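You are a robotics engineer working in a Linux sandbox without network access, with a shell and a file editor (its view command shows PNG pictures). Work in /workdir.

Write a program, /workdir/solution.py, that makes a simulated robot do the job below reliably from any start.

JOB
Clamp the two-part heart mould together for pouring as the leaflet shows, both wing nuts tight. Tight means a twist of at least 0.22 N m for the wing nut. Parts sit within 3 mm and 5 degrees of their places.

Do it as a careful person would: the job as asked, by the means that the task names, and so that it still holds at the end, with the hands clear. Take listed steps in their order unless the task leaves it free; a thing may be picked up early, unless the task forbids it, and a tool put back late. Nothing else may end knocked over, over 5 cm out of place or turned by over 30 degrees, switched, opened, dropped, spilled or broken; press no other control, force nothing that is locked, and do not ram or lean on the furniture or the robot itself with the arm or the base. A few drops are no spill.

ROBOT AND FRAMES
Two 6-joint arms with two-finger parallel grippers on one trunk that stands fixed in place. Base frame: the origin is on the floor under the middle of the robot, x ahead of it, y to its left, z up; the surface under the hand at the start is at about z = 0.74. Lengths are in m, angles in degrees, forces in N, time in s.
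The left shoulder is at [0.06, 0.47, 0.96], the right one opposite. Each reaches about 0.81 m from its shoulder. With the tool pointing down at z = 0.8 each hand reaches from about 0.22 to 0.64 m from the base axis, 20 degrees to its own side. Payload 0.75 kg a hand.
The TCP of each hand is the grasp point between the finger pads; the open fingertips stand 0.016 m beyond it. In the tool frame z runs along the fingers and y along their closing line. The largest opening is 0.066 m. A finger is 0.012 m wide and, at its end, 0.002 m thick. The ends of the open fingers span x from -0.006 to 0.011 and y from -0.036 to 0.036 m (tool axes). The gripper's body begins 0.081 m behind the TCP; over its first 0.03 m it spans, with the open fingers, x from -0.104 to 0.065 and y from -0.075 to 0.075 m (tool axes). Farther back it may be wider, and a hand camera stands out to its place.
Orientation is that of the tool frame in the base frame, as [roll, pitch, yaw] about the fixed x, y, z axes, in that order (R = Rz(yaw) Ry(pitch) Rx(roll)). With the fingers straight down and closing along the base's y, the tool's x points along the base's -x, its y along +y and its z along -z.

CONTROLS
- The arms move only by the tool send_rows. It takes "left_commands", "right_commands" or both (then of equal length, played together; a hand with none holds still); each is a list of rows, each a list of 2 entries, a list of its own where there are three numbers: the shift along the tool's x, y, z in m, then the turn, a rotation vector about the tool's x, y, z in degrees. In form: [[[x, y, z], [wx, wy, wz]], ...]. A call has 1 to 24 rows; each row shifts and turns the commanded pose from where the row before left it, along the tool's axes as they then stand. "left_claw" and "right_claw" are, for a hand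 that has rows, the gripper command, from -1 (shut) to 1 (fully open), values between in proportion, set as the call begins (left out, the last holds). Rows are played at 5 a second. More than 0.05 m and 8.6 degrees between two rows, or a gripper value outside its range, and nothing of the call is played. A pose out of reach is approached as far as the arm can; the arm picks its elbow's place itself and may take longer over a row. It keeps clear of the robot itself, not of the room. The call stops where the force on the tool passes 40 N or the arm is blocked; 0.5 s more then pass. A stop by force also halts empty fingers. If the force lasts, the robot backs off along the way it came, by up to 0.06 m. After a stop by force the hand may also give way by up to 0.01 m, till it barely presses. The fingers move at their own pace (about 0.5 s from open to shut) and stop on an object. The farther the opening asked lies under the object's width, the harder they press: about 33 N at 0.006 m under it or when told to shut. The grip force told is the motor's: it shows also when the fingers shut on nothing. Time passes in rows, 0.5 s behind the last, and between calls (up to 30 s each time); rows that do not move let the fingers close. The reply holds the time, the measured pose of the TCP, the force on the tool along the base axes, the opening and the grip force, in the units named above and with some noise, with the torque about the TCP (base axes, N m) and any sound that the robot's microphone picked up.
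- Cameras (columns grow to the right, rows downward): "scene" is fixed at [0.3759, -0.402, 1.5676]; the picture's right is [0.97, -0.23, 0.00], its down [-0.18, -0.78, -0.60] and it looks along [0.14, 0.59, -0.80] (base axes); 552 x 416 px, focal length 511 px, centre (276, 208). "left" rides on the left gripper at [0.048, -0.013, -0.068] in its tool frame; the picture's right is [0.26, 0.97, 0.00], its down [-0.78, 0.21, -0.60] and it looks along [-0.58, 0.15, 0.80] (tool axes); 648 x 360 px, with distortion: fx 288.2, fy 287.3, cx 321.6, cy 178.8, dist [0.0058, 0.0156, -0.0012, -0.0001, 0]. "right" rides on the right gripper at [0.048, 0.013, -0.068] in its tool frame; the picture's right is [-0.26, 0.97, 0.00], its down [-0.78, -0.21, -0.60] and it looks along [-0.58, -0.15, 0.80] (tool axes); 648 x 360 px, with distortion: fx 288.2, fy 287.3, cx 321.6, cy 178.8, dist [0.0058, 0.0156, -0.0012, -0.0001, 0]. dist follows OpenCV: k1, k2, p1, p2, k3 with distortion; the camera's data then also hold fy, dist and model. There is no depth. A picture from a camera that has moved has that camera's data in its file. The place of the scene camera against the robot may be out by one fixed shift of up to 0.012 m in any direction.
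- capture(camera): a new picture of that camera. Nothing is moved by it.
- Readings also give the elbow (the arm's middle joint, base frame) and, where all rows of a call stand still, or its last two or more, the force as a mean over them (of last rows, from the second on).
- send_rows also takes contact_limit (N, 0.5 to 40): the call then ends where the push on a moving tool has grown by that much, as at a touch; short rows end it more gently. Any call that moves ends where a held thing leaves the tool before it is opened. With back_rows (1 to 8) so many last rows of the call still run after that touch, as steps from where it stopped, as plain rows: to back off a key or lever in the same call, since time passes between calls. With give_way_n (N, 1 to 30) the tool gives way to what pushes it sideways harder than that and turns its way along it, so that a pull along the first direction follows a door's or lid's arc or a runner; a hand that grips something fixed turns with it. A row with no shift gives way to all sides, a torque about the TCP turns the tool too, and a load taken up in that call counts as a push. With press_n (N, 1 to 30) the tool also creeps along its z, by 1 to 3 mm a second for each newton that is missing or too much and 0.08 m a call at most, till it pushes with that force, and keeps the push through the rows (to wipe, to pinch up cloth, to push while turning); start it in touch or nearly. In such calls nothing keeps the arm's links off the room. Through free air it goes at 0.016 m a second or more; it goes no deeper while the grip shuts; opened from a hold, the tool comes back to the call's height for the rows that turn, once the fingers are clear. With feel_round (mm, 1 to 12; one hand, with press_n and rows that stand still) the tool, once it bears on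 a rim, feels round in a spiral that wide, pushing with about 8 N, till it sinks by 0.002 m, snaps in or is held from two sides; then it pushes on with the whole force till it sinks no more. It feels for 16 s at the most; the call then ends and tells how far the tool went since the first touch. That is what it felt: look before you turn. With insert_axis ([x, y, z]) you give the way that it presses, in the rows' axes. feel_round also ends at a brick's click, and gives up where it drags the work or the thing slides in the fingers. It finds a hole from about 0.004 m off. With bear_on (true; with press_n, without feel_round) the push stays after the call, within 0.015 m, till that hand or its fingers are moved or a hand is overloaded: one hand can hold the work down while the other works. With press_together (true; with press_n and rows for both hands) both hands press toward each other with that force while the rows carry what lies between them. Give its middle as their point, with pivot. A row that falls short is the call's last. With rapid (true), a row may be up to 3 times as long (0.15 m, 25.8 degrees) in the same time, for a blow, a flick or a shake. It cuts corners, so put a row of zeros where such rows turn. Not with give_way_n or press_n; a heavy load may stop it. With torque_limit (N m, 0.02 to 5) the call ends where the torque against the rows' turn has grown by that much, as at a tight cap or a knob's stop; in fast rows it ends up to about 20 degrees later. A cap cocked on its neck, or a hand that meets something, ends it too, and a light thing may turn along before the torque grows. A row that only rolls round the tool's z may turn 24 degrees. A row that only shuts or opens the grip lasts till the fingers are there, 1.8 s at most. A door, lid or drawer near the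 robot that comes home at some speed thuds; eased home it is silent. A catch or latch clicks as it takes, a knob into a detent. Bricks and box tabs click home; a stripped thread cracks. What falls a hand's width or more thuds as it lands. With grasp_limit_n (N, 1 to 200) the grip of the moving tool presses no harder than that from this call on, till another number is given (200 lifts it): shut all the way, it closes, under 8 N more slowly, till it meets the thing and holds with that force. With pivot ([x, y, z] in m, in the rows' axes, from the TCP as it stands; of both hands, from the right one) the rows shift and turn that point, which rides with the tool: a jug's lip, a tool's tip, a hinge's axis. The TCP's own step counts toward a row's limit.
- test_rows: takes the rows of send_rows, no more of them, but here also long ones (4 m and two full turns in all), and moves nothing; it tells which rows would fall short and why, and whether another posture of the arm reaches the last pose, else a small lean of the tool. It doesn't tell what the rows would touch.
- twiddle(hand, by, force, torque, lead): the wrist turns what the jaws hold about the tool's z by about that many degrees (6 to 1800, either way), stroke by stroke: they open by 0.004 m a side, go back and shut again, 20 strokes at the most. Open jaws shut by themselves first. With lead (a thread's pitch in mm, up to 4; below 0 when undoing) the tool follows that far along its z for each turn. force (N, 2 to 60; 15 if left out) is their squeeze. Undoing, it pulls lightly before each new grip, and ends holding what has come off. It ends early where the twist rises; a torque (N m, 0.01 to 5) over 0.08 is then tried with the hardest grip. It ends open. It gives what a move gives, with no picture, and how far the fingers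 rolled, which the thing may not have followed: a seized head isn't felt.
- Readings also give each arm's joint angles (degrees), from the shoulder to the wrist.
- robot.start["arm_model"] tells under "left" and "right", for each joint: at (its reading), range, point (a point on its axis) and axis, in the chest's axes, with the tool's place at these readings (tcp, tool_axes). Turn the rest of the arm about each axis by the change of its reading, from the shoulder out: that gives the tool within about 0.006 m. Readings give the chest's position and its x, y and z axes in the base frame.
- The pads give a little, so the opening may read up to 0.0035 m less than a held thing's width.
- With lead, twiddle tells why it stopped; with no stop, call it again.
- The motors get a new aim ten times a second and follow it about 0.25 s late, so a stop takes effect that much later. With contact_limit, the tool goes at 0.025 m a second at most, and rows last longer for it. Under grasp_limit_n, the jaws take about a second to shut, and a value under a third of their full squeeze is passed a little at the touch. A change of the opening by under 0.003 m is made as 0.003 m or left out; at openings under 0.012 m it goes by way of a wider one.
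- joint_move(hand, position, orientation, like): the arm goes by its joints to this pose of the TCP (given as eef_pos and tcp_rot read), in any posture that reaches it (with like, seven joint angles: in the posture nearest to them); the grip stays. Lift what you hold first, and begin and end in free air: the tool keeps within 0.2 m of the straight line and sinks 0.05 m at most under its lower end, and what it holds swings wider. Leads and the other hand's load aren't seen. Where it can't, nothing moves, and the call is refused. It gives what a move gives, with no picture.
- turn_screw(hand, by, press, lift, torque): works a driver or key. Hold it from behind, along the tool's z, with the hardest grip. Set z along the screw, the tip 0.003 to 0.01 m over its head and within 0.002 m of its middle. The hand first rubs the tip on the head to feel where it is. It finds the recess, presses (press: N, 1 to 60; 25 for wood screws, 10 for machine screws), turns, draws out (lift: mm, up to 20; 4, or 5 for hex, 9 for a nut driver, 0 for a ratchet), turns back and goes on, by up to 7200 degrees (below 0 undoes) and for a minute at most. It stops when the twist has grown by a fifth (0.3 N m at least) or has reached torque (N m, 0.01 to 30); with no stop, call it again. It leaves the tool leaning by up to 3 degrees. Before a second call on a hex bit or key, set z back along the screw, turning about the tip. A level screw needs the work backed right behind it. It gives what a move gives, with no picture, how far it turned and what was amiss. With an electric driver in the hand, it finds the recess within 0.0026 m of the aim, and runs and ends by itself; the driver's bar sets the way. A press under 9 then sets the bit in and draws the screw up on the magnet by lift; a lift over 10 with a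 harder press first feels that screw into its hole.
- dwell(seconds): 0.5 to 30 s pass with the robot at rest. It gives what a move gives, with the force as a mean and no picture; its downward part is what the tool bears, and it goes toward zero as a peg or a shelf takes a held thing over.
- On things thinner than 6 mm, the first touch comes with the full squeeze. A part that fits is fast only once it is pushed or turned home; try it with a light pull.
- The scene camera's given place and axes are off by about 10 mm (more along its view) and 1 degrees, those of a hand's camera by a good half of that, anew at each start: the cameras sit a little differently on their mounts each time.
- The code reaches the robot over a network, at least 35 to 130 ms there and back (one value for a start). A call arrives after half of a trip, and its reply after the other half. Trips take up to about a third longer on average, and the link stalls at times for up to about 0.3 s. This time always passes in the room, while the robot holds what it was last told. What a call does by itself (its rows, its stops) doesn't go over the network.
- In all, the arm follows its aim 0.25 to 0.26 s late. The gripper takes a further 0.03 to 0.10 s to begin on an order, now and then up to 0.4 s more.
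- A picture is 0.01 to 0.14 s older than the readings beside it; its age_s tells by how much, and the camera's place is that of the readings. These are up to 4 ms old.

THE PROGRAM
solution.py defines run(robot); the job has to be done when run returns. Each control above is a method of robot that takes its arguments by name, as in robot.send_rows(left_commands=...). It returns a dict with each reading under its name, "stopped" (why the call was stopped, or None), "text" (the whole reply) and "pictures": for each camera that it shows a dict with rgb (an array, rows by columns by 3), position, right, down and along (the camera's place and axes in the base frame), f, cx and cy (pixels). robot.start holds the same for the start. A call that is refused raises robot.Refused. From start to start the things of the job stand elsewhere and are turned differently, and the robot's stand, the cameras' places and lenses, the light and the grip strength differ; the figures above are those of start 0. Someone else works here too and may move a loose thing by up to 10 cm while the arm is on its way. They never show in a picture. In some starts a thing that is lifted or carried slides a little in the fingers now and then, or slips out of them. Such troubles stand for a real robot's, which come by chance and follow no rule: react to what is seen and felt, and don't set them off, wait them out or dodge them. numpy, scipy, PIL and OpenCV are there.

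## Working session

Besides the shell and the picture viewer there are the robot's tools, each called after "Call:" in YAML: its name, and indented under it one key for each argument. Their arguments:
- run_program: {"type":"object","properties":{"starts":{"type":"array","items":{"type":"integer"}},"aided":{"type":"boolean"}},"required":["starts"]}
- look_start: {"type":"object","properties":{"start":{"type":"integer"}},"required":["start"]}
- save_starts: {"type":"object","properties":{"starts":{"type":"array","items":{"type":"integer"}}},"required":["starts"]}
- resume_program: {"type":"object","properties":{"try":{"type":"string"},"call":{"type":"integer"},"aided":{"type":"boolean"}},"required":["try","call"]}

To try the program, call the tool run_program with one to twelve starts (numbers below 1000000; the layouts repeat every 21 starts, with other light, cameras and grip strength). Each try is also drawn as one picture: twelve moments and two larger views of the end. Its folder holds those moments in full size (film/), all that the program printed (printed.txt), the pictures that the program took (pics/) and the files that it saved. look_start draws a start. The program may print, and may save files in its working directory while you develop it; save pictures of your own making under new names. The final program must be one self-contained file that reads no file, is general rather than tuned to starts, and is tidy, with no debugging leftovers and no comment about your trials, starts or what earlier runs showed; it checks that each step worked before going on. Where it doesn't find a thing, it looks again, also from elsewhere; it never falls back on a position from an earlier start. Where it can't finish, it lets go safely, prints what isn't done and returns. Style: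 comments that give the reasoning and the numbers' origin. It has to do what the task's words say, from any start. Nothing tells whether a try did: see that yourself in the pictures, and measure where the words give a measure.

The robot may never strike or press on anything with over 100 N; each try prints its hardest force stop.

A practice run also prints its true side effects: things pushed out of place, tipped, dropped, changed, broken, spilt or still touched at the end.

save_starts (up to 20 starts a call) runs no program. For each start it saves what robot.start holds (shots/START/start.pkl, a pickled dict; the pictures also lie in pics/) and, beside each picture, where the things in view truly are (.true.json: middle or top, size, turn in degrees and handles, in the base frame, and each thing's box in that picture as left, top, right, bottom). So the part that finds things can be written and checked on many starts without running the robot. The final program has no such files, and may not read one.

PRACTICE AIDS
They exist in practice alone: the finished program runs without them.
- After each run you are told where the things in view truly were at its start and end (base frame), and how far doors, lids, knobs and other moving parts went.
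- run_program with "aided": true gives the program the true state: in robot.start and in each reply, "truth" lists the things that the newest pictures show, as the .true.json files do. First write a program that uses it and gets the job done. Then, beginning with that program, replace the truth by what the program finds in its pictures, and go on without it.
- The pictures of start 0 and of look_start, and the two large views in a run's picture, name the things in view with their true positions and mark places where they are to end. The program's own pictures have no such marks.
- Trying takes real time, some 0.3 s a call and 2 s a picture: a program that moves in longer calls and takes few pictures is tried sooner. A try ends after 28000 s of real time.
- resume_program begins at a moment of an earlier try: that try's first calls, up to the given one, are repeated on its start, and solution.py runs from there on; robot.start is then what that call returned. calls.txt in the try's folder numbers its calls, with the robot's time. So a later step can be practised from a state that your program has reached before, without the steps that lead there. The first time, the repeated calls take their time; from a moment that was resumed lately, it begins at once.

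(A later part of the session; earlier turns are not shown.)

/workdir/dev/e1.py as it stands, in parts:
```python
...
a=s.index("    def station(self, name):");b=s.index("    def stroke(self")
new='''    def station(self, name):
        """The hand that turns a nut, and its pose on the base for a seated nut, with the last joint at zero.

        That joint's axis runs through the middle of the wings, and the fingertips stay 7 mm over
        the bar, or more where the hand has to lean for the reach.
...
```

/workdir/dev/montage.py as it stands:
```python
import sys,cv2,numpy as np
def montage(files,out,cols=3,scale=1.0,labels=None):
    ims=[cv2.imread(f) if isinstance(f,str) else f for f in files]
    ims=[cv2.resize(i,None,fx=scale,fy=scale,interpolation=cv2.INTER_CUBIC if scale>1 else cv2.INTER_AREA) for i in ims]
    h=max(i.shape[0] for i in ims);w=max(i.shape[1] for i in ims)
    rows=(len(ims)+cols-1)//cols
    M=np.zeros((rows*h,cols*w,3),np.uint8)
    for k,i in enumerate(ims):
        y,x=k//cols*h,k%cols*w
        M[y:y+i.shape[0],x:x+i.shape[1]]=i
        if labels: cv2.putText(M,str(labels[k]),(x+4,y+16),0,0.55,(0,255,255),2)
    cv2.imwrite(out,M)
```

```bash
cd /workdir; sed -n 1597,1945p solution.py; sed -n 2030,2110p solution.py
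```

```text
class Unfinished(Exception):
    """The job can't be finished."""


# A picture can also make the world forget a thing that a step is using, or lead to a fit without a solution.
SETBACKS = (Trouble, KeyError, np.linalg.LinAlgError)


class Job:
    def __init__(self, robot):
        self.world = World({h: shoulder_of(robot.start, h) for h in HANDS}, {h: mount_of(robot.start, h) for h in HANDS})
        self.arms = {hand: Arm(robot, self.world, hand) for hand in HANDS}
        self.parked, self.todo, self.drags, self.route, self.surveyed = set(), list(STEPS), [], None, False

    # ------------------------------------------------------------ looking

    def park(self, hand):
        if hand not in self.parked:
            self.arms[hand].travel(pointing_down(0.27, 0.43 * SIDE[hand], 1.02, 0))
            self.parked.add(hand)

    def use(self, hand):
        """One hand works at a time, while the other waits out of its way."""
        self.park(HANDS[hand == "left"])
        self.parked.discard(hand)
        return self.arms[hand]

    def viewpoint(self, place, distance, hands=HANDS, turned=0):
        """A hand and its pose for a picture of a place. `turned` picks another side to look from."""
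        world, options = self.world, []
        relief, (yaw, slant) = Relief(world), rad(grid(np.arange(0, 360, 15), np.arange(18, 56, 9))).T
        for hand in hands:
            cameras = shift(*place) @ turn(2, yaw) @ turn(0, np.pi + slant) @ shift(z=-distance)
            tools = cameras @ inv(world.pose[hand + " camera"])
            cost = strain(world, hand, tools) + (lean(tools) / 40) ** 2 + ((deg(slant) - 25) / 20) ** 2
            cost += 2 * (turned > 0) * np.cos(yaw - 2.1 * turned) + 5 * (world.held(hand) is not None)
            cost[relief.gap_in_passing(tools, WIDEST, np.zeros((0, 3))) < 0.02] = np.inf
            options.append((cost.min(), hand, tools[cost.argmin()]))
        cost, hand, tool = min(options, key=lambda option: option[0])
        return (hand, tool) if np.isfinite(cost) else None

    def look_from(self, hand, tool, survey=False):
        arm = self.use(hand)
        arm.travel(tool)
        if not self.world.held(hand):
            arm.grip(WIDEST)
        return arm.look(survey)

    def survey(self, needed):
        """Look the table over until these things are found: where one was last, from high up, then from close by.

        The first survey finds all parts and takes all the high views, to map what else stands about.
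        """
        world = self.world

        def missing():
            return [name for name in (needed if self.surveyed else THINGS[:-1]) if not world.knows(name)]

        if self.surveyed and not missing():
            return
        views = [self.viewpoint([*T[:2, 3], TABLE + 0.02], 0.26, turned=turned)
                 for turned in range(3) for name, T in world.last.items() if name not in world.pose]
        views += [(hand, pointing_down(x, y * SIDE[hand], z, yaw * SIDE[hand], pitch))
                  for hand in HANDS[::-1] for x, y, z, yaw, pitch in SURVEY]
        closer = (self.viewpoint([x, y, TABLE], 0.24, turned=turned)
                  for turned in (0, 1) for y in (-0.1, -0.28, 0.08, 0.26, -0.42, 0.42) for x in (0.62, 0.46, 0.3))
        for k, view in enumerate(itertools.chain(views, closer)):
            if k == len(views) + 18:
                world.doubted.clear()
            if not missing() and (self.surveyed or k >= len(views)):
                break
            if view:
                with contextlib.suppress(Refusal):
                    self.look_from(*view, survey=True)
            if k == len(views) - 1:
                world.chart()
        world.chart()
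        world.views.clear()
        if missing():
            raise Unfinished("can't find " + ", ".join(missing()))
        self.surveyed = True

    def confirm(self, name):
        """Look at a thing from up to three sides. Where none shows it, it counts as lost."""
        place = apply(self.world.where(name), shape_of(name).middle[None])[0]
        for turned in range(3):
            view = self.viewpoint(place, 0.15 + shape_of(name).radius, turned=turned)
            if view and name in self.look_from(*view):
                return
            if not self.world.knows(name):
                break
        self.world.doubt(name)
        raise Trouble(f"{name} is not where it was")

    # ------------------------------------------------------------ picking and placing

    def place_of(self, name):
        host = SEATS[name].host
        if not self.world.knows(host):
            raise Trouble(f"{host} is not where it was")
        return self.world.where(host) @ SEATS[name].pose

    def placed(self, name):
        """Within 2.5 mm and 3 degrees of its place, which leaves a margin to the 3 mm and 5 degrees allowed.

        The blue half has less, since at 2.2 mm it makes the pins lean by 5 degrees.
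        """
        if not self.world.knows(name) or self.world.parent[name] != SEATS[name].host:
            return False
        off = inv(SEATS[name].pose) @ self.world.pose[name]
        askew = off[2, 2] if kind_of(name) in ROUND + ("nut",) else min(off[2, 2], abs(off[0, 0]))
        if name in NUTS:  # the thread will right a loose nut, and holds one that is lower
            return off[2, 3] < -0.002 or np.linalg.norm(off[:2, 3]) < 0.002 and off[2, 3] < 0.0025 and askew > np.cos(rad(9))
        near = np.linalg.norm(off[:2, 3]) < (0.0017 if name == "blue" else 0.0025)
        return near and -0.0035 < off[2, 3] < 0.0015 and askew > np.cos(rad(3))

    def approach(self, arm, route):
        """Bring the hand to 30 mm from its grasp, with two looks on the way. Gives the grasp's pose by those."""
        name = route.name
        planned = goal = route.pose() @ route.grasp
        arm.grip(route.opening)
        for back in (0.075, 0.03):
            arm.travel(goal @ shift(z=-back))
            if name not in arm.look():
                self.world.shunned.append((arm.hand, arm.q))
                raise Trouble(f"{name} does not show")
            goal = route.pose() @ route.grasp
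            if np.linalg.norm(difference(goal, planned) * [1, 1, 1, 0.08, 0.08, 0.08]) > 0.018:
                raise Trouble(f"{name} has moved")
        return goal

    def drag(self, arm, route):
        goal = self.approach(arm, route)
        arm.advance(raised(goal, 0.007), PADS, DOWN, 0.012, 0.003)
        arm.align(goal, PADS, DOWN, 0.0015)
        arm.advance(raised(goal, -0.005), PADS, DOWN, 0.004, nudges=0)
        start = raised(goal, arm.miss(goal, PADS)[2] - 0.003)  # the soft joints turn these 3 mm into some 3 N
        for share in np.linspace(0.2, 1, 5):
            arm.goto(arm.joints(shift(*route.pull * share) @ start))
        self.drags.append(route.name)
        arm.withdraw(-DOWN, [0.008, 0.04])
        self.world.put(route.name, None, route.end, 4 * SHOVED)
        arm.grip(WIDEST)
        arm.look()
        self.confirm(route.name)

    def take(self, arm, route):
        world, name = self.world, route.name
        world.pose[name] = world.pose[name] @ inv(route.pose()) @ route.best_turn(route.pose(), route.grasp)[0]
        goal = self.approach(arm, route)
        roll = untwist(inv(route.pose()) @ world.where(name))[5]
        if abs(roll) > rad(10) and not route.rough:
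            # Level fingers would pass over the tip of a wing that has rolled down onto the table. So they follow
            # half of the nut's roll, and the lower one sets its corner on the table, 4 mm from that tip.
            arm.grip(0.047)
            goal = route.pose() @ shift(z=-3.5 * MM * (lean(route.grasp) < 90)) @ turn(2, roll / 2) @ route.grasp
            goal = raised(goal, TABLE - 0.75 * MM - apply(goal, finger_points(0.047))[:, 2].min())
        way, small = goal[:3, 2], route.kind in ("pin", "nut", "funnel")
        arm.advance(goal @ shift(z=-0.016), PADS, way, 0.02, 0.003)
        arm.align(goal, PADS, way, 0.0012 if small else 0.002)
        arm.advance(goal, PADS, way, 0.006)
        arm.align(goal, PADS, way, 0.0009 if small else 0.002)
        arm.grip(0)
        low, high = route.grip.width
        route.taken = arm.tool, world.where(name)
        if low < arm.width < high:
            world.clamp(name, arm.hand)
        elif route.rough and 0.008 < arm.width < WIDEST - 0.001:
            world.attach(name, arm.hand)
            world.loosen(name, ASKEW)
        else:
            world.loosen(name, SHOVED)
            world.shunned.append((arm.hand, arm.q))
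            self.let_go(arm, route.opening)
            raise Trouble(f"missed {name}")
        route.width = arm.width
        arm.withdraw(-DOWN, [0.003, 0.016, 0.04] if route.kind == "pin" else [0.004, 0.035])

    def let_go(self, arm, opening):
        arm.grip(opening)
        arm.withdraw(-arm.tool[:3, 2], [0.004, 0.025, 0.06])

    def inspect(self, arm, route):
        """A picture tells how the part sits in the fingers now, and where its place is."""
        shifted = abs(arm.width - route.width) > 0.0025
        if shifted:
            route.width, route.rough = arm.width, True
            self.world.loosen(route.name, 4 * ASKEW)
        arm.look()
        if shifted:
            raise Trouble(f"{route.name} has shifted in the fingers")

    def set_down(self, arm, route, pose, rest):
        """Leave a part on the table, for a better grip or for the other hand."""
        world, name = self.world, route.name
        arm.travel(raised(pose @ inv(world.pose[name]), 0.035))
        self.inspect(arm, route)
        goal, point = pose @ inv(world.pose[name]), world.pose[name][:3, 3]
        arm.advance(raised(goal, 0.008), point, DOWN, 0.015, 0.003)
        arm.advance(goal, point, DOWN, 0.004, 0.001 if name in NUTS else 0.0005, nudges=name not in NUTS)  # a push would flip a nut out
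        world.put(name, None, shift(*np.r_[arm.miss(goal, point)[:2], 0]) @ rest, SHOVED / 4)
        self.let_go(arm, route.opening)
        if name not in arm.look() and world.knows(name):  # it has come to rest in another way
            world.forget(name)

    def target(self, name, turned, aside=(0, 0)):
        """The tool's pose that seats a held part, turned in a way that fits, and the part's place in the tool's frame."""
        held = self.world.pose[name]
        return shift(*aside) @ self.place_of(name) @ turned @ inv(held), held[:3, 3]

    def lower(self, arm, route, turned, aside):
        """One try at a seat. Gives how high over it the two ends of the part have stayed."""
        world, name, seat = self.world, route.name, SEATS[route.name]
        goal, point = self.target(name, turned, aside)
        arm.advance(raised(goal, seat.entry + 0.009), point, DOWN, 0.02, 0.003)
        self.inspect(arm, route)
        goal, point = self.target(name, turned, aside)
        arm.advance(raised(goal, seat.entry + (0.004 if seat.length else 0.003)), point, DOWN, 0.004, 0.0015)
        arm.align(goal, point, DOWN, 0.0007, seat.length)
        arm.settle(goal, point, seat.length, min(0.65 * seat.entry, 0.0033), *FITTING[route.kind][1:3])
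        if name in NUTS and abs(arm.width - route.width) > 0.0025:  # its stud has twisted it round, and holds it now
            return np.zeros(2)
        if seat.length:
            world.loosen("base", DRAGGED)
        # A long part that lands on one end turns in the fingers, so the tool's height alone may deceive.
        self.inspect(arm, route)
        ends = apply(inv(self.place_of(name)) @ world.where(name), np.outer([-1, 1], [seat.length, 0, 0]))[:, 2]
        return ends

    def centre(self, arm, route, turned):
        """Ease the blue half or the funnel up and centre it, before it is let go.

        The pins lean by 6 degrees rather than centre that half, and the funnel takes it along.
        The funnel is lifted less, as its shoulder would come to rest on the bar from 3 mm on.
        """
        length, (lift, near) = SEATS[route.name].length, dict(blue=(2, 0.8), funnel=(0.7, 1.2))[route.name]
        height = arm.miss(*self.target(route.name, turned))[2] + lift * MM
        for _ in range(4):
            goal, point = self.target(route.name, turned)
            if np.linalg.norm(across(DOWN, length) @ arm.miss(goal, point)) < near * MM:
                break
            arm.steer(raised(goal, height), point)
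            arm.align(goal, point, DOWN, 0.0005, length)
            self.inspect(arm, route)

    def insert(self, arm, route, pose):
        world, name, seat = self.world, route.name, SEATS[route.name]
        turned, (attempts, *_, highest) = inv(route.goals[0]) @ pose, FITTING[route.kind]
        # The funnel has to pass the bar's hole and then the blue half's, which may lie 2 mm apart.
        aside = middle = (world.where("blue") - world.where("bar"))[:2, 3] / 3 if name == "funnel" else np.zeros(2)
        over = max(seat.entry, STUD_TOP * MM + TABLE - pose[2, 3] if seat.length else 0)
        arm.travel(raised(self.target(name, turned, aside)[0], over + 0.025))
        self.inspect(arm, route)
        for attempt in range(attempts):
            ends = self.lower(arm, route, turned, aside)
            if ends.max() < highest * MM:
                break
            arm.withdraw(-DOWN, [0.003, seat.entry + 0.016 - arm.miss(*self.target(name, turned))[2]])
            if name not in NUTS:  # a large part hides its place, so it is tried all round, on a widening spiral
                aside = middle + turn(2, 2.4 * attempt + route.tries)[:2, 0] * (1.2 + 0.2 * attempt if seat.length else 1) * MM
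            if name == "pink" and np.ptp(ends) > 0.003:  # its high end has landed on the fence
                aside = aside + 0.0015 * np.sign(ends[0] - ends[1]) * world.where(name)[:2, 0]
        else:
            if name in PINS:
                world.loosen(name, SWUNG / 4)
            route.tries += seat.length > 0  # a slab is set down, to have a look at its place
            raise Trouble(f"{name} does not go in")
        if name in ("blue", "funnel"):
            self.centre(arm, route, turned)
        # Counting a nut's turns tells its height better than pictures do, so they aren't let change it.
        proud = dict(bar=1.5, funnel=2, nut=0).get(route.kind, 0.2)
        unsure = spread([seat.play, seat.play, proud], [0.4, 0.4, 12 if name in NUTS else 0.5])
        world.put(name, seat.host, seat.pose @ turned if name in NUTS else seat.pose, unsure)
        self.let_go(arm, route.opening)
        if name not in arm.look() or route.kind in ROUND or not self.placed(name):  # a round part's height only shows from a second side
            self.confirm(name)

    def plan(self, name):
        """A route for a part. Where no grasp gets at it, a neighbour is put aside, or else the part is dragged."""
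        world = self.world
        route, outline = Route(world, name, self.place_of(name)), apply(world.where(name), bulk(kind_of(name)))
        for other in SEATS if np.isinf(route.cost) else ():
            if other != name and world.knows(other) and world.parent[other] is None:
                apart = np.linalg.norm((apply(world.where(other), bulk(kind_of(other)))[:, None] - outline)[..., :2], axis=2).min()
                if apart < 0.022 and (aside := Route(world, other, world.where(other))).cost < DEAR:
                    return aside
        # A rough grasp swings a slab round, which could take its far end under the platform.
        cramped = route.rough and route.kind in HOOKS and outline[:, 0].min() < PLATFORM + 0.02
        dear = DEAR_FOR_SLABS + 2 * self.drags.count(name) if route.kind in HOOKS else DEAR
        if cramped or route.cost > dear and (route.kind in HOOKS or world.parent[name] is None):
            route.plan_drag()
        return route

    def pick(self, name):
        self.route = route = self.plan(name)
        name = self.world.watched = route.name
        if not np.isfinite(route.cost):
            self.world.doubt(name)
            raise Trouble(f"{name} is out of reach")
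        arm = self.use(route.hand)
        if name not in PINS + NUTS and route.direct:
            # A large part in the hand hides its place, so the empty hand looks at it first, from the posture it will have there.
            arm.travel(raised(route.best_turn(route.goals, route.grasp)[0] @ route.grasp, 0.085))
            arm.look()
        if route.pull is None:
            self.take(arm, route)
            self.inspect(arm, route)
        else:
            self.drag(arm, route)

    def carrying(self):
        return self.route is not None and self.world.held(self.route.hand) is not None

    def put(self, aside=False):
        """Take the part in the hand to its seat, or a step on the way there. After two failures it gets a new grip."""
        route, arm = self.route, self.use(self.route.hand)
        self.world.watched = route.name
        if route.tries and self.world.knows(SEATS[route.name].host):
            route.lead_to(self.place_of(route.name))
        route.tries += 1
        pose, rest = route.destination(aside or route.tries > 2)
        if rest is None:
            self.insert(arm, route, pose)
        else:
            self.set_down(arm, route, pose, rest)

    # ------------------------------------------------------------ turning the nuts

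    def station(self, name):
        """The hand that turns a nut, and its pose on the base for a seated nut, with the last joint at zero.

        That joint's axis runs through the middle of the wings, and the fingertips stay 7 mm over
        the bar, or more where the hand has to lean for the reach.
        """
        world, options = self.world, []
        side, slant = rad(grid(np.arange(0, 360, 15), np.arange(0, 21, 2))).T
        tools = self.place_of(name) @ shift(z=10 * MM) @ turn(2, side) @ turn(1, np.pi - slant) @ shift(z=-(6 + 12 * np.sin(slant)) * MM)
        for hand in HANDS:
            unrolled = tools @ turn(2, -world.joints_for(hand, tools)[0][:, 5])
            cost = strain(world, hand, unrolled) + (deg(slant) / 8) ** 2 + 0.5 * (hand in self.parked)
            options.append((cost.min(), hand, inv(world.where("base")) @ unrolled[cost.argmin()]))
        cost, hand, station = min(options, key=lambda option: option[0])
        if not np.isfinite(cost):
            raise Unfinished(f"{name} can't be reached on its stud")
        return hand, station

    def screw(self, name, gap=-np.inf, lag=SNUG):
        """Run a nut down until it is `gap` over the bar or resists with that `lag` of the last joint.

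    # ------------------------------------------------------------ the steps

    def due(self, name):
        """The part to work on for a step: an earlier one that has come out, if nothing covers it yet."""
        top = max([seat.layer for other, seat in SEATS.items() if self.world.parent.get(other) == seat.host], default=0)
        return next(other for other, seat in SEATS.items() if other == name or seat.layer >= top and not self.placed(other))

    def recover(self, name):
        """Get the working hand clear, and find out where the part and the mould are now."""
        for hand in set(HANDS) - self.parked:
            arm = self.arms[hand]
            if self.world.held(hand):
                arm.withdraw(-DOWN, [0.004, 0.03])
            else:  # the fingers may still pinch what has slipped out of them
                self.let_go(arm, max(arm.width, 0.024))
        if self.world.on_stud(name):  # the count of its turns may be out
            self.world.loosen(name, spread([0, 0, 1.5], 0))
        for thing in (name, self.world.stack()[-1]):
            if self.world.knows(thing) and not self.carrying():
                self.confirm(thing)

    def step(self, name, **turning):
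        """Fit a part, and turn it if it's a nut. After any trouble, look again and go on from what shows."""
        part, shaken, troubles = name, False, 0
        for _ in range(18):
            try:
                if shaken:
                    self.recover(part)
                self.survey(["base"])
                part = self.world.watched = self.due(name)
                self.survey([SEATS[part].host, part])
                if self.placed(part) and not self.carrying():
                    return turning and self.screw(name, **turning)
                if not self.carrying():
                    self.pick(part)
                if self.carrying():
                    self.put(aside=self.route.name != part)
                shaken = False
            except SETBACKS as trouble:
                print(f"Trying again: {trouble}.")
                shaken, troubles = True, troubles + 1
                if troubles % 4 == 0 and self.world.knows(part) and self.world.parent[part] is None:
                    self.world.forget(part)  # it may lie in another way that looks much the same, so it is sought afresh
        raise Unfinished(f"{name} can't be fitted")

    def assemble(self):
        while self.todo:
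            label, name, turning = self.todo[0]
            self.step(name, **turning)
            print(f"Done: {label}.")
            del self.todo[0]

    def leave(self):
        """Set down what a hand still holds, and take both hands clear of the work."""
        for attempt in range(6):
            try:
                if self.carrying() and attempt < 3:
                    self.put(aside=True)
                elif self.carrying():  # no free spot is within reach, so it goes straight down onto what is there
                    arm, name = self.arms[self.route.hand], self.route.name
                    with contextlib.suppress(Trouble):
                        arm.advance(raised(arm.tool, TABLE - arm.tool[2, 3]), PADS, DOWN, 0.004, nudges=0)
                    self.world.doubt(name)
                    self.let_go(arm, WIDEST)
                for hand in HANDS:
                    self.park(hand)
                return
            except SETBACKS as trouble:
                print(f"While clearing the hands: {trouble}.")


def run(robot):
    job = Job(robot)
    try:
        job.assemble()
        print("The mould is clamped, both nuts are tight and the funnel is in.")
    except Unfinished as reason:
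        print(f"Stopped: {reason}. Not done: {', '.join(label for label, *_ in job.todo)}.")
    finally:
        job.leave()
```

```bash
cd /workdir/dev; cat > slips.py <<'E'
import sys,glob,cv2,json,numpy as np
from montage import montage
# hand pictures around the bar step
for run,lo,hi in [a.split(':') for a in sys.argv[1:]]:
    d=f'/workdir/runs/{run}'
    F=sorted([f for f in glob.glob(d+'/pics/*.png') if 'scene' not in f],key=lambda f:int(f.split('/')[-1].split('_')[0]))
    F=[f for f in F if int(lo)<=int(f.split('/')[-1].split('_')[0])<=int(hi)]
    montage(F,f'/workdir/view/{run[-4:]}.png',6,0.41,[f.split('/')[-1][:5] for f in F]);print(len(F))
E
python3 slips.py 053_start1006:330:520 054_start1012:290:470; grep -n "slipped" ../solution.py; sed -n 1410,1426p ../solution.py; sed -n 1471,1490p ../solution.py; grep -n "DEAR" ../solution.py | head -3
```

```text
34
29
9:by a picture, and whatever has slipped, moved or stuck is sought again and fitted anew.
1421:            raise Trouble(f"{held} slipped out")
2043:            else:  # the fingers may still pinch what has slipped out of them
    def call(self, control, **arguments):
        """Gives whether the call ran to its end."""
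        try:
            self.read(getattr(self.robot, control)(**arguments))
        except self.robot.Refused as refusal:
            raise Refusal(f"{control} was refused: {refusal}") from refusal
        stopped, held = self.reply["stopped"], self.world.held(self.hand)
        if stopped:
            self.command = self.q
        if held and self.width < 0.002:
            self.world.forget(held)
            raise Trouble(f"{held} slipped out")
        if stopped and (held or "passed its limit" in stopped):
            raise Trouble(stopped)
        return not stopped

    def aim(self, command, halvings=3):
    def travel(self, goal):
        """Go to a pose by the lowest way that clears everything, since a slip from low down does no harm."""
        relief, name = Relief(self.world), self.world.held(self.hand)
        load = apply(self.world.pose[name], bulk(kind_of(name))) if name else np.zeros((0, 3))
        ways, start, end = [], self.q, self.joints(goal)
        for up, down in sorted(itertools.product([0, 0.03, 0.06, 0.1, 0.15, 0.22], repeat=2), key=sum):
            way = [start] + [self.joints(raised(T, dz)) for T, dz in ((self.tool, up), (goal, down)) if dz] + [end]
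            legs = [relief.gap_in_passing(self.world.tool_at(self.hand, np.linspace(a, b, 25)), self.width, load)
                    for a, b in zip(way, way[1:])]
            gap = legs[1 if up else 0].min()
            if not up and not down and np.abs(end - start).max() < rad(12):  # a short step needs no more room than its ends have
                gap += max(0, 0.015 - min(legs[0][0], legs[0][-1]))
            ways.append((min(gap, 0.012), way))
            if gap >= 0.012:
                break
        gap, way = max(ways, key=lambda w: w[0])
        for q in way[1:]:
            self.goto(q)

    def withdraw(self, way, distances):
1591:DEAR, DEAR_FOR_SLABS = 30, 23
1881:                if apart < 0.022 and (aside := Route(world, other, world.where(other))).cost < DEAR:
1885:        dear = DEAR_FOR_SLABS + 2 * self.drags.count(name) if route.kind in HOOKS else DEAR
```

View /workdir/view/1006.png

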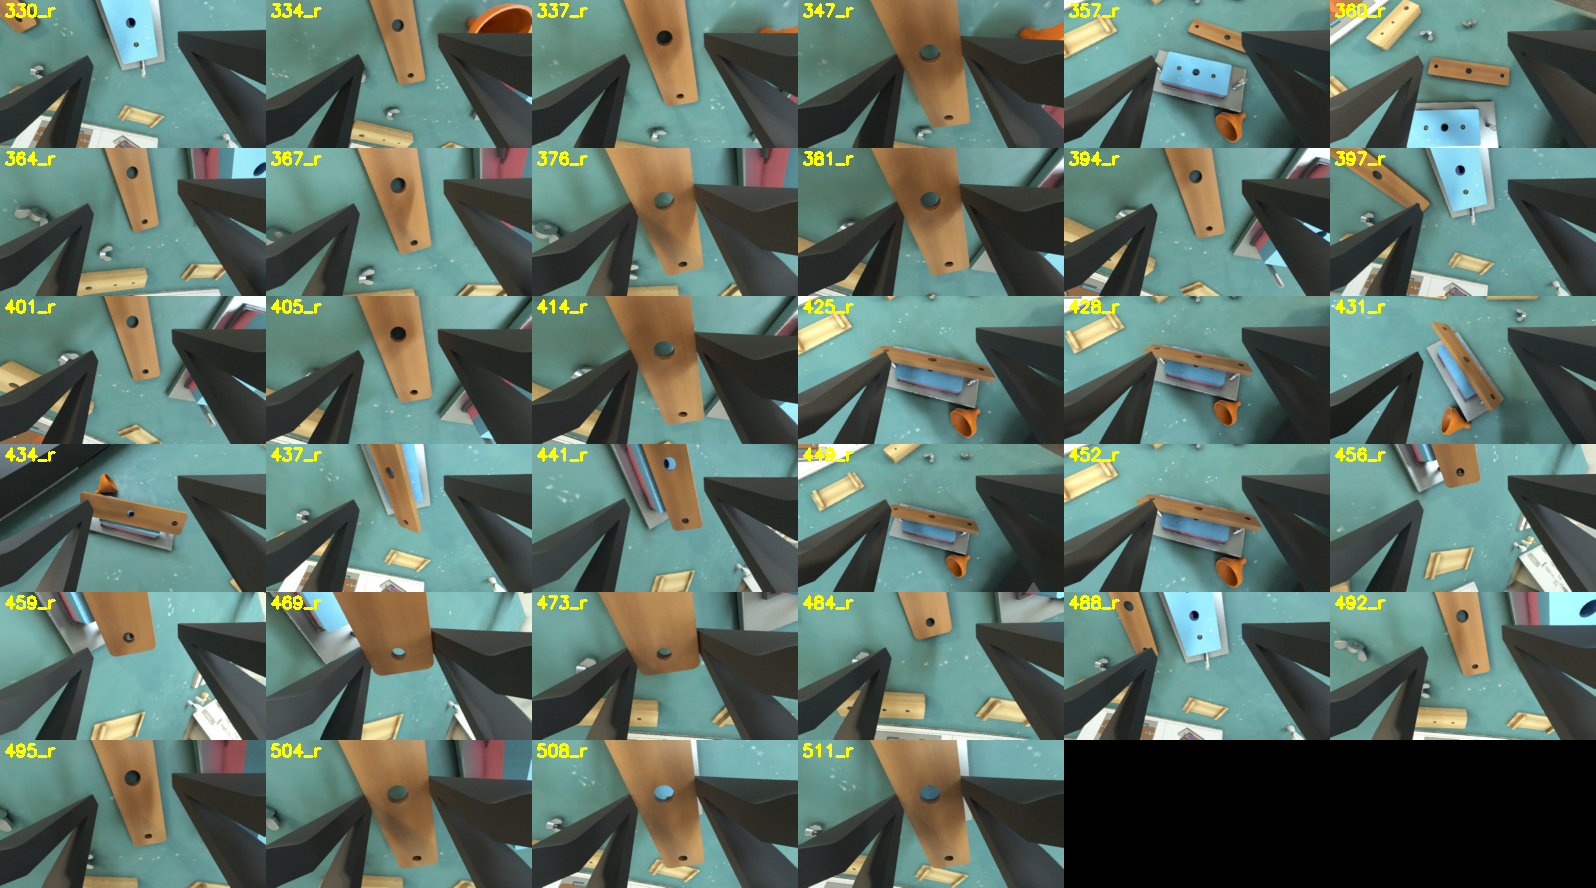

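View /workdir/view/1012.png

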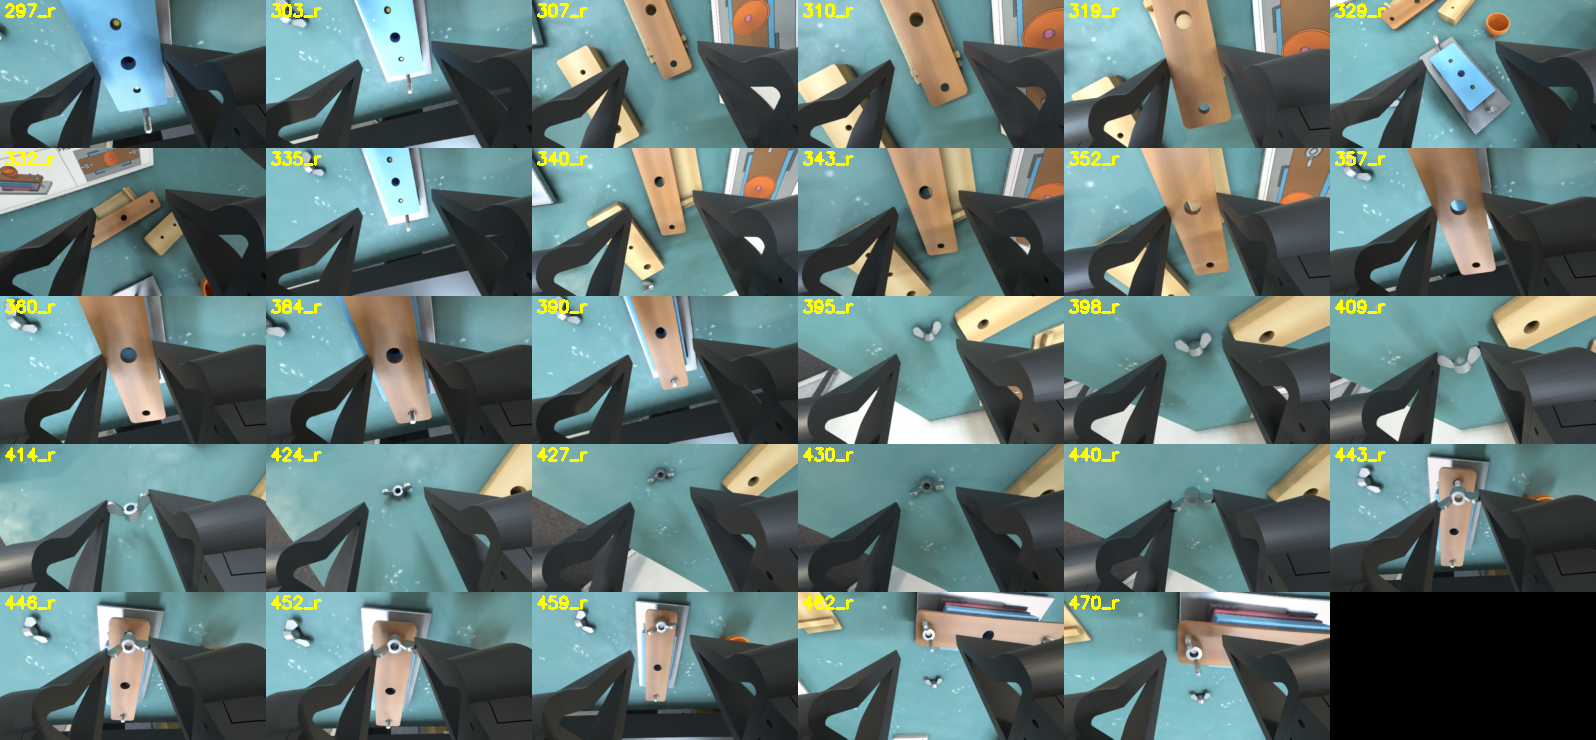

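```bash
cd /workdir; sed -n 503,568p solution.py; sed -n 615,640p solution.py; sed -n 730,1000p solution.py
```

```text
# ---------------------------------------------------------------- what is known of the world

class Seat:
    """A part's place: on which other part, where on it (mm), from what height it is guided, and with how much play."""

    def __init__(self, layer, host, x, z, entry, play, length=0):
        self.layer, self.host, self.pose = layer, host, shift(x * MM, 0, z * MM)
        self.entry, self.play, self.length = entry * MM, play, length * MM


SEATS = {
    "pink": Seat(0, "base", 0, 12, 5, 0.5, 59),
    "pin 1": Seat(0, "pink", -PIN_HOLE, 3, 11, 0.2), "pin 2": Seat(0, "pink", PIN_HOLE, 3, 11, 0.2),
    "blue": Seat(1, "pink", 0, 20, 17, 0.7, PIN_HOLE),
    "bar": Seat(2, "base", 0, 50, 19, 0.5, STUD),
    # A loose nut sinks nearly 4 mm onto its stud, until the threads meet.
    "nut 1": Seat(3, "base", -STUD, 65.35, 4, 0.2), "nut 2": Seat(3, "base", STUD, 65.35, 4, 0.2),
    "funnel": Seat(4, "bar", 0, -10.1, 18, 0.8)}
BAR_TOP, PITCH = 58 * MM, 1.25 * MM


def spread(mm, degrees):
    """Variances of a shift and a turn, from their deviations (one or three numbers each)."""
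    return np.r_[np.broadcast_to(mm, 3) * MM, rad(np.broadcast_to(degrees, 3))] ** 2


def kind_of(name):
    return name.split()[0]


def shape_of(name):
    return SHAPES[kind_of(name)]


def resting(kind, tilt, height=0.0):
    """A part tilted about its x, with its middle over the origin and its lowest point at a height."""
    shape, T = SHAPES[kind], turn(0, rad(tilt))
    return shift(0, -(T[1, :3] @ shape.middle), height - apply(T, shape.corners)[:, 2].min()) @ T


# The ways in which a part can lie: as it is used, on its side, or upside down.
RESTS = {kind: [resting(kind, tilt) for tilt in tilts] for kind, tilts in dict(
    base=[0], pink=[0], blue=[0], bar=[0], block=[0], pin=[0, 90], nut=[90, 0, 117, 180], funnel=[0, 65, 180]).items()}
AREA = dict(base=17500e-6, pink=6600e-6, blue=6600e-6, bar=8200e-6, block=7500e-6, pin=80e-6, nut=350e-6, funnel=1800e-6)  # from above
LOOK_ALIKE = dict(tan=["brown"], brown=["tan", "orange"], orange=["brown"], brass=["orange"])
ROUND, SOFT, SLABS = ("pin", "funnel"), ("pink", "blue"), ("base", "pink", "blue", "bar", "block")
PINS, NUTS = ("pin 1", "pin 2"), ("nut 1", "nut 2")
THINGS = ("base", "pink", "blue", "bar", "block", "funnel") + PINS + NUTS + ("rest",)
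WORK_AREA = np.array([[0.16, -0.52], [0.80, 0.60]])
PLATFORM = 0.18  # up to this x the robot's platform, 0.1 m high, overhangs the table
CELL, MAP_CORNER, MAP_SIZE = 0.002, np.array([0.0, -0.7]), (480, 700)  # maps of the table: rows along x, columns along y
PADS = np.array([3.2, 0, 11]) * MM  # where a held part sits in the tool's frame

# The readings are off by a constant of each joint, a misplaced shoulder and a misplaced camera.
# What those don't explain (SLACK) changes as the arm moves. All are deviations measured over many postures.
JOINT_ERROR = rad([0.5, 0.3, 0.35, 1.8, 1.5, 2.5]) ** 2
SHOULDER_ERROR, MOUNT_ERROR, SLACK = spread([4, 3, 2], 0.3), spread(6, 0.45), spread(0.35, 0.13)
ON_TABLE, SHOVED = spread([40, 40, 0.2], [0.15, 0.15, 15]), spread([6, 6, 0.3], [0.3, 0.3, 7])
LEANING, DRAGGED = spread([0, 0, 5], [6, 6, 0]), spread([0.4, 0.4, 0], [0, 0, 0.25])
SLIPPED, ASKEW, SPUN = spread([3, 0.2, 3], [0.5, 7, 0.5]), spread(3, 5), spread(0, [0, 0, 25])
SWUNG, PROUD = spread(0.3, [0.5, 18, 0.5]), spread([1.5, 1.5, 6], 1)  # a pin in the fingers, and at its hole
# How well the pads fix a thing, in the tool's axes. Round edges fix it less well than flat sides.
GRIPPED = {None: spread([1, 0.15, 0.4], [0.4, 1, 0.25]), "pin": spread([0.4, 0.1, 0.4], [0.5, 2.5, 0.5]),
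           "nut": spread([0.8, 0.6, 0.8], [4, 5, 4]), "funnel": spread([1, 0.2, 0.6], [1, 2.5, 1])}


        self.P[self.slot[name], self.slot[name]] += self.disturbance(name, variances)

    def forget(self, name):
        """What sits on a forgotten thing comes back with it."""
        self.last[name], self.misses[name], self.proof[name] = self.where(name), 0, 0.0
        del self.parent[name], self.pose[name]

    def doubt(self, name):
        """Forget a thing that may never have been where it seemed."""
        if self.knows(name):
            self.forget(name)
        if name in self.last:
            self.doubted.append((kind_of(name), self.last[name][:2, 3]))

    def knows(self, name):
        return name is None or name in self.pose and self.knows(self.parent[name])

    def things(self):
        return [name for name in THINGS if self.knows(name)]

    def held(self, hand):
        return next((name for name in THINGS if self.parent.get(name) == hand), None)

    def stack(self):
        """The slabs of the mould so far, from the bottom up."""
        return ["base"] + [name for name in ("pink", "blue", "bar") if self.parent.get(name) == SEATS[name].host]
    # ------------------------------------------------------------ looking

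    def see(self, hand, data, survey=False):
        """Update everything that a picture shows and search it for what is missing. Gives the names of what it shows."""
        picture, camera = Picture(data, self.table_colour[hand]), hand + " camera"
        self.table_colour[hand] = picture.table_colour
        if not self.held(hand):
            self.calibrate(picture, hand)
        picture.hide_fingers(inv(self.pose[camera]), self.opening[hand])
        self.follow_mould(picture, camera)
        shown = [name for name in self.things() if shape_of(name).colour and self.knows(name) and self.follow(picture, camera, name)]
        shown += [name for name in THINGS[:-1] if name not in self.pose and self.discover(picture, camera, name)]
        if survey:
            # A poor fit may be a look-alike, so the search for a better one goes on.
            shown += [name for name in THINGS[:-1] if 0 < self.proof[name] < 0.8 and self.parent[name] is None
                      and self.discover(picture, camera, name)]
            self.views.append((hand, self.q[hand], picture))
            picture.keep_only("table")
        return shown

    def chart(self):
        """Map the unknown things: wherever the survey's pictures show neither bare table nor a known thing."""
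        for hand, q, picture in self.views:
            eye, bare = inv(self.tool_at(hand, q) @ self.pose[hand + " camera"]), (picture.colours["table"] > 0.5).astype(np.uint8)
            known = np.zeros_like(bare)
            for name in self.things():
                for V, _ in shape_of(name).pieces:
                    picture.paint(known, apply(eye @ self.where(name), V), 1)
            cells = np.moveaxis(np.indices(MAP_SIZE), 0, -1) * CELL + MAP_CORNER
            points = apply(eye, np.dstack([cells, np.full(MAP_SIZE, TABLE)]))
            pixels = picture.project(points)
            seen = (picture.sample(picture.clear, pixels) > 0.99) & (points[..., 2] > 0)
            self.bare |= seen & (picture.sample(bare | cv2.dilate(known, np.ones((7, 7))), pixels) > 0)
            self.viewed |= seen
        # Specks of paint are no obstacle. The rest is taken as 40 mm high at its edge, and as steep as the leaflet.
        taken = cv2.morphologyEx((~self.bare).astype(np.uint8), cv2.MORPH_OPEN, np.ones((5, 5)))
        taken[:round((PLATFORM + 0.04) / CELL)] = 0  # the platform's shadow
        taken[:round((PLATFORM + 0.09) / CELL)] &= self.viewed[:round((PLATFORM + 0.09) / CELL)]  # and what it hides
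        inside = cv2.distanceTransform(taken, cv2.DIST_L2, 5) * CELL
        self.clutter = (taken * np.minimum(0.04 + 1.8 * inside * self.viewed, 0.28)).astype(np.float32)
        self.clutter[:round(PLATFORM / CELL)] = 0.1

    def sight(self, picture, camera, name, shape, upset=None):
        """The best fit of a node within what is known of its pose, widened by an upset: (thing, further variances)."""
        expected, J = self.relative(camera, name)
        pixel = np.linalg.norm(expected[:3, 3]) / picture.f[0]
        floor = np.diag(spread(0.2 * pixel / MM, 0.12))
        doubt = J @ self.P @ J.T + floor
        if upset:
            doubt += J[:, self.slot[upset[0]]] @ self.disturbance(*upset) @ J[:, self.slot[upset[0]]].T
        others = self.neighbours(camera, name) if name in THINGS else ()
        root = np.linalg.cholesky(doubt)
        blur = (np.linalg.norm(root[:3]) + shape.radius * np.linalg.norm(root[3:])) / pixel / 3
        start, rng = expected, np.random.default_rng(0)
        while blur > 0.8:  # narrow the search down, from blurred colour maps to sharp ones
            tries = nudged(start, np.vstack([np.zeros(6), rng.normal(size=(500, 6)) @ root.T]))
            start = tries[outline_scores(picture, shape, tries, np.clip(round(blur), 1, 6), others).argmax()]
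            root, blur = root / 3, blur / 3
        sighting = Sighting(picture, shape, expected, doubt, others, start)
        if upset:  # that search may overshoot a small slip
            sighting = max(sighting, Sighting(picture, shape, expected, doubt, others, reaches=(5, 3, 2)), key=lambda s: s.hits)
        sighting.floor = floor
        return sighting

    def neighbours(self, camera, name):
        """The things that may hide a part of this one."""
        eye, out = inv(self.where(camera)), []
        middle = apply(eye @ self.where(name), shape_of(name).middle[None])[0]
        for other in self.things():
            if other != name and shape_of(other).colour:
                T = eye @ self.where(other)
                centre = apply(T, shape_of(other).middle[None])[0]
                nearest = middle * np.clip(centre @ middle / (middle @ middle), 0, 1)
                if np.linalg.norm(centre - nearest) < shape_of(name).radius + shape_of(other).radius:
                    # A pin shows down to the floor of its heart.
                    out.append((self.shape(other), T @ shift(z=-6 * MM * (name in PINS and other == "pink"))))
        return out

    def calibrate(self, picture, hand):
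        """The fingers in the picture tell where the camera sits on the hand."""
        case = hand, round(self.opening[hand], 2)
        if self.calibrated.count(case) >= 3:  # more pictures at one opening would tell nothing new
            return
        sighting = self.sight(picture, hand + " camera", hand, finger_edges(self.opening[hand]))
        if sighting.support > 0.7 and sighting.surprise < 40:
            self.calibrated.append(case)
            self.fuse(hand + " camera", hand, sighting, sighting.floor)

    def framed(self, picture, camera, name):
        middle = apply(self.relative(camera, name)[0], shape_of(name).middle[None])[0]
        margin = (shape_of(name).radius + 0.02) / max(middle[2], 0.01) * picture.f
        return middle[2] > 0.03 and (np.abs(picture.project(middle) - picture.centre) < picture.centre + margin).all()

    def follow_mould(self, picture, camera):
        """A push moves the whole mould. Where it fits badly, each of its slabs may tell how far, and all of them judge that."""
        slabs = [name for name in self.stack() if self.knows(name) and self.framed(picture, camera, name)]

        def agreement():
            sightings = [self.sight(picture, camera, name, shape_of(name)) for name in slabs]
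            return sum(s.hits for s in sightings), sum(s.count for s in sightings)

        hits, count = agreement()
        if hits < 0.4 * count:
            enough, before, best = 1.7 * hits + 45, self.state(), self.state()  # more than a single edge could give
            for name in slabs:
                sighting = self.sight(picture, camera, name, shape_of(name), ("base", SHOVED))
                if sighting.trusted():
                    self.loosen("base", SHOVED)
                    self.fuse(camera, name, sighting, sighting.floor)
                    hits, count = agreement()
                    if hits > max(enough, 0.5 * count):
                        enough, best = hits, self.state()
                    self.restore(before)
            self.restore(best)

    def mistakable(self, camera, name):
        """A pin's hole can pass for the pin seen end on, and for the tip of one that is held close over it."""
        if name not in PINS or not self.knows("pink"):
            return False
        if self.parent[name] in HANDS:
            return (np.abs(self.relative("pink", name)[0][:3, 3]) < [0.045, 0.015, 0.031]).all()
        eye = self.relative(name, camera)[0][:3, 3] - shape_of(name).middle
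        return self.parent[name] == "pink" and eye[2] > np.cos(rad(14)) * np.linalg.norm(eye)

    def follow(self, picture, camera, name):
        shape, parent, watched = self.shape(name), self.parent[name], name == self.watched
        if not self.framed(picture, camera, name) or self.mistakable(camera, name):
            return False
        sighting = other = self.sight(picture, camera, name, shape)
        if sighting.support < (0.9 if watched else 0.6) or sighting.surprise > 30:
            # Beside the place where it is expected, try one that a push or a slip may have left it in.
            in_hand, at_seat = (SWUNG, PROUD) if name in PINS else (SLIPPED, SPUN if self.on_stud(name) else ASKEW)
            fallen = name in (*SLABS[1:], "funnel") and name in self.last and sighting.support < 0.8
            upset = in_hand if parent in HANDS else at_seat if parent else SHOVED + LEANING * fallen
            other = self.sight(picture, camera, name, shape, (name, upset))
            better = other.hits > (1.12 if watched and upset is not PROUD else 1.4) * sighting.hits + 6 or sighting.surprise > 30
            if better and other.trusted() and (watched or other.support > 0.75 and other.in_view > 0.5):
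                sighting = other
                self.loosen(name, upset)
        if watched and name in NUTS and parent is None and 0.25 < sighting.support < 0.65 and self.tumbled(picture, camera, name, sighting):
            return True
        absent = sighting.count > 30 and sighting.in_view > 0.35 and max(sighting.support, other.support) < 0.3
        # The edges of a heart and of its hole bear out up to half of a pin that isn't there.
        shown = sighting.trusted() and (sighting.support > 0.6 or name not in PINS or parent != "pink")
        if shown:
            if watched or sighting.support > 0.6:
                self.fuse(camera, name, sighting, sighting.floor)
            self.misses[name], self.proof[name] = 0, max(self.proof[name], sighting.score())
        elif absent and (parent is None or name in PINS and parent not in HANDS and all(map(self.knows, SLABS))):  # a lost one may hide it
            self.misses[name] += 1
            if self.misses[name] == 2:
                self.forget(name)
        return shown

    def tumbled(self, picture, camera, name, sighting):
        """The wings of a nut that has tipped over on its hub still fit the old pose. A fresh search has to beat that fit."""
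        before = self.state()
        self.forget(name)
        self.proof[name] = sighting.score()
        found = self.discover(picture, camera, name)
        if not found:
            self.restore(before)
        return found

    def perches(self, name):
        """The free places on other things where this one fits: (that thing, pose on it, variances)."""
        places, snug = [], spread([0.5, 0.5, 0.3], 1)
        if name in PINS:  # the holes at either end of the block
            places += [("block", shift(x * MM, 0, 8 * MM), snug) for x in (-45, -5, 5, 45)]
        if name in NUTS and name in self.last:  # anywhere along its stud
            places += [("base", SEATS[name].pose @ shift(z=z * MM) @ turn(2, rad(yaw)), spread([0.4, 0.4, 1.5], [4 * (z > 0)] * 2 + [9]))
                       for z, yaw in grid([3, 0, -3, -6], np.arange(0, 180, 20))]
        elif name in SEATS and name in self.last:
            places += [(SEATS[name].host, SEATS[name].pose, snug)]
        taken = [self.where(other)[:3, 3] for other in self.things() if kind_of(other) == kind_of(name)]
        places = [(place, (self.where(place[0]) @ place[1])[:3, 3]) for place in places if self.knows(place[0])]
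        # An empty hole can pass for a pin seen end on, so a lost thing is only sought on perches near where it was.
        return [place for place, point in places if all(np.linalg.norm(point - other) > 0.02 for other in taken)
                and (name not in self.last or np.linalg.norm(point[:2] - self.last[name][:2, 3]) < 0.12)]

    def patches(self, picture, camera, name):
        """Size in pixels and line of sight of each patch of a thing's colour that no known thing explains."""
        eye, colour = self.where(camera), shape_of(name).colour
        mask = (picture.colours[colour] * picture.clear > 0.55).astype(np.uint8)
        alike = LOOK_ALIKE.get(colour, []) * (name != "funnel" or name not in self.last)  # a funnel may have fallen onto the bar
        for other in self.things():
            if shape_of(other).colour in (colour, *alike):
                for V, _ in shape_of(other).pieces:
                    picture.paint(mask, apply(inv(eye) @ self.where(other), V), 0)
        _, _, stats, centres = cv2.connectedComponentsWithStats(cv2.morphologyEx(mask, cv2.MORPH_CLOSE, np.ones((3, 3))))
        rays = np.c_[(centres - picture.centre) / picture.f, np.ones(len(centres))] @ eye[:3, :3].T
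        return [(area, ray) for area, ray in zip(stats[1:, cv2.CC_STAT_AREA], rays[1:]) if ray[2] < -0.3 and area > 20]

    def floors(self, name, eye, ray):
        """Heights over the table of what a thing on this line of sight may lie on. Only one that has been moved leaves its own."""
        if name in self.stack()[1:]:
            return [dict(pink=12, blue=32, bar=50)[name] * MM]
        heights = [12 * MM * (name == "bar")]
        if name in self.last:
            heights += [0.0] * (name == "bar")
            for other in filter(self.knows, (*SLABS, "rest")):
                T, V = self.where(other), shape_of(other).pieces[0][0]
                top = apply(T, V)[:, 2].max()
                point = apply(inv(T), (eye + (top - eye[2]) / ray[2] * ray)[None])[0]
                if (np.abs(point[:2]) < V[:, :2].max(0) + 0.01).all():
                    heights += [top - TABLE] + [top - TABLE - 6 * MM] * (other == "pink")  # in a heart
        return heights

    def ruled_out(self, name, place):
        """Where a loose thing isn't sought.

        The leaflet, which is clutter on the map, has pictures of all parts, and a nut at a stud isn't loose.
        """
        studs = [(self.where("base") @ SEATS[nut].pose)[:2, 3] for nut in NUTS if name in NUTS and self.knows("base")]
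        return ((place < WORK_AREA[0]).any() or (place > WORK_AREA[1]).any() or any(np.linalg.norm(place - stud) < 0.011 for stud in studs)
                or name in self.last and self.clutter[tuple(((place - MAP_CORNER) / CELL).astype(int))] > 0.05
                and place[0] > PLATFORM + 0.04
                or sum(kind == kind_of(name) and np.linalg.norm(place - other) < 0.03 for kind, other in self.doubted) > 1)

    def lying(self, picture, camera, name):
        """The likeliest ways in which a thing may lie at the unexplained patches of its colour."""
        kind, shape, eye, guesses = kind_of(name), shape_of(name), self.where(camera), []
        for area, ray in self.patches(picture, camera, name):
            for floor, rest in itertools.product(self.floors(name, eye[:3, 3], ray), RESTS[kind]):
                upright = rest[2, 2] ** 2 > 0.99
                height = apply(rest, shape.middle[None])[0, 2] * (1 + (upright and kind == "pin"))  # only a pin's top has its colour
                depth = (TABLE + floor + height - eye[2, 3]) / ray[2]
                place, pixel = (eye[:3, 3] + depth * ray)[:2], depth / picture.f[0]
                if not 0.3 < area * pixel**2 / AREA[kind] < 3.5 or self.ruled_out(name, place):
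                    continue
                blur = np.clip(round(AREA[kind] ** 0.5 / pixel / 13), 1, 6)
                places = place + grid(*[[0, -1, 1, -2, 2, -3, 3]] * 2) * 1.3 * blur * pixel
                for yaw in [0] if upright and kind in ROUND else np.arange(0, 180 if upright else 360, 7.5 if upright else 15):
                    poses = on_table(*places.T, rad(yaw)) @ raised(rest, floor)
                    scores = outline_scores(picture, shape, inv(eye) @ poses, blur, against=None if floor else "table")
                    guesses.append((scores.max() * (1 if rest is RESTS[kind][0] else 0.85), floor, poses[scores.argmax()]))
        # What has fallen onto something may lean on it.
        return [(None, pose, ON_TABLE / [64, 64, 1, 1, 1, 9] + LEANING * (name in self.last and (floor > 0 or name == "bar")))
                for score, floor, pose in sorted(guesses, key=lambda guess: -guess[0])[:4] if score > 0.2]

    def discover(self, picture, camera, name):
        """Search a picture for a thing. The base is sought by the slab on top of it."""
        best, before, face = None, self.state(), self.stack()[-1] if name == "base" else name
        for parent, pose, variances in self.perches(name) + self.lying(picture, camera, face):
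            if face != name:
                pose, variances = raised(pose, TABLE - pose[2, 3]), ON_TABLE / [64, 64, 1, 1, 1, 9]
            if name in SLABS and name in self.last and (self.where(parent) @ pose)[:3, 0] @ self.last[name][:3, 0] < 0:
                pose = pose @ HALF_TURN  # so that what sits on it stays at the same end
            self.put(name, parent, pose, variances)
            sighting = self.sight(picture, camera, face, shape_of(face))
            usual = parent or abs(pose[2, 2] - RESTS[kind_of(name)][0][2, 2]) < 0.1
            score = sighting.score() + 0.05 * bool(parent) - 0.12 * (not usual)
            enough = best[0] if best else max(0.55, self.proof[name] + 0.1)
            if sighting.trusted() and sighting.in_view > (0.35 if parent else 0.7) and score > enough and not self.mistakable(camera, name):
                best = score, sighting, parent, pose, variances
        self.restore(before)
        if best is None or best[2] and best[1].support < (0.6 if name in NUTS else 0.72):
            return False
        self.proof[name], sighting, parent, pose, variances = best
        self.put(name, parent, pose, variances if parent else np.maximum(variances, ON_TABLE))
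        self.fuse(camera, face, sighting, sighting.floor)
        if name == "bar" and name not in self.last:
            self.put("rest", name, shift(z=-12 * MM), spread(0.1, 0.1))
            self.attach("rest", None)
        return True


# ---------------------------------------------------------------- room for the hand

WIDEST = 0.066
```

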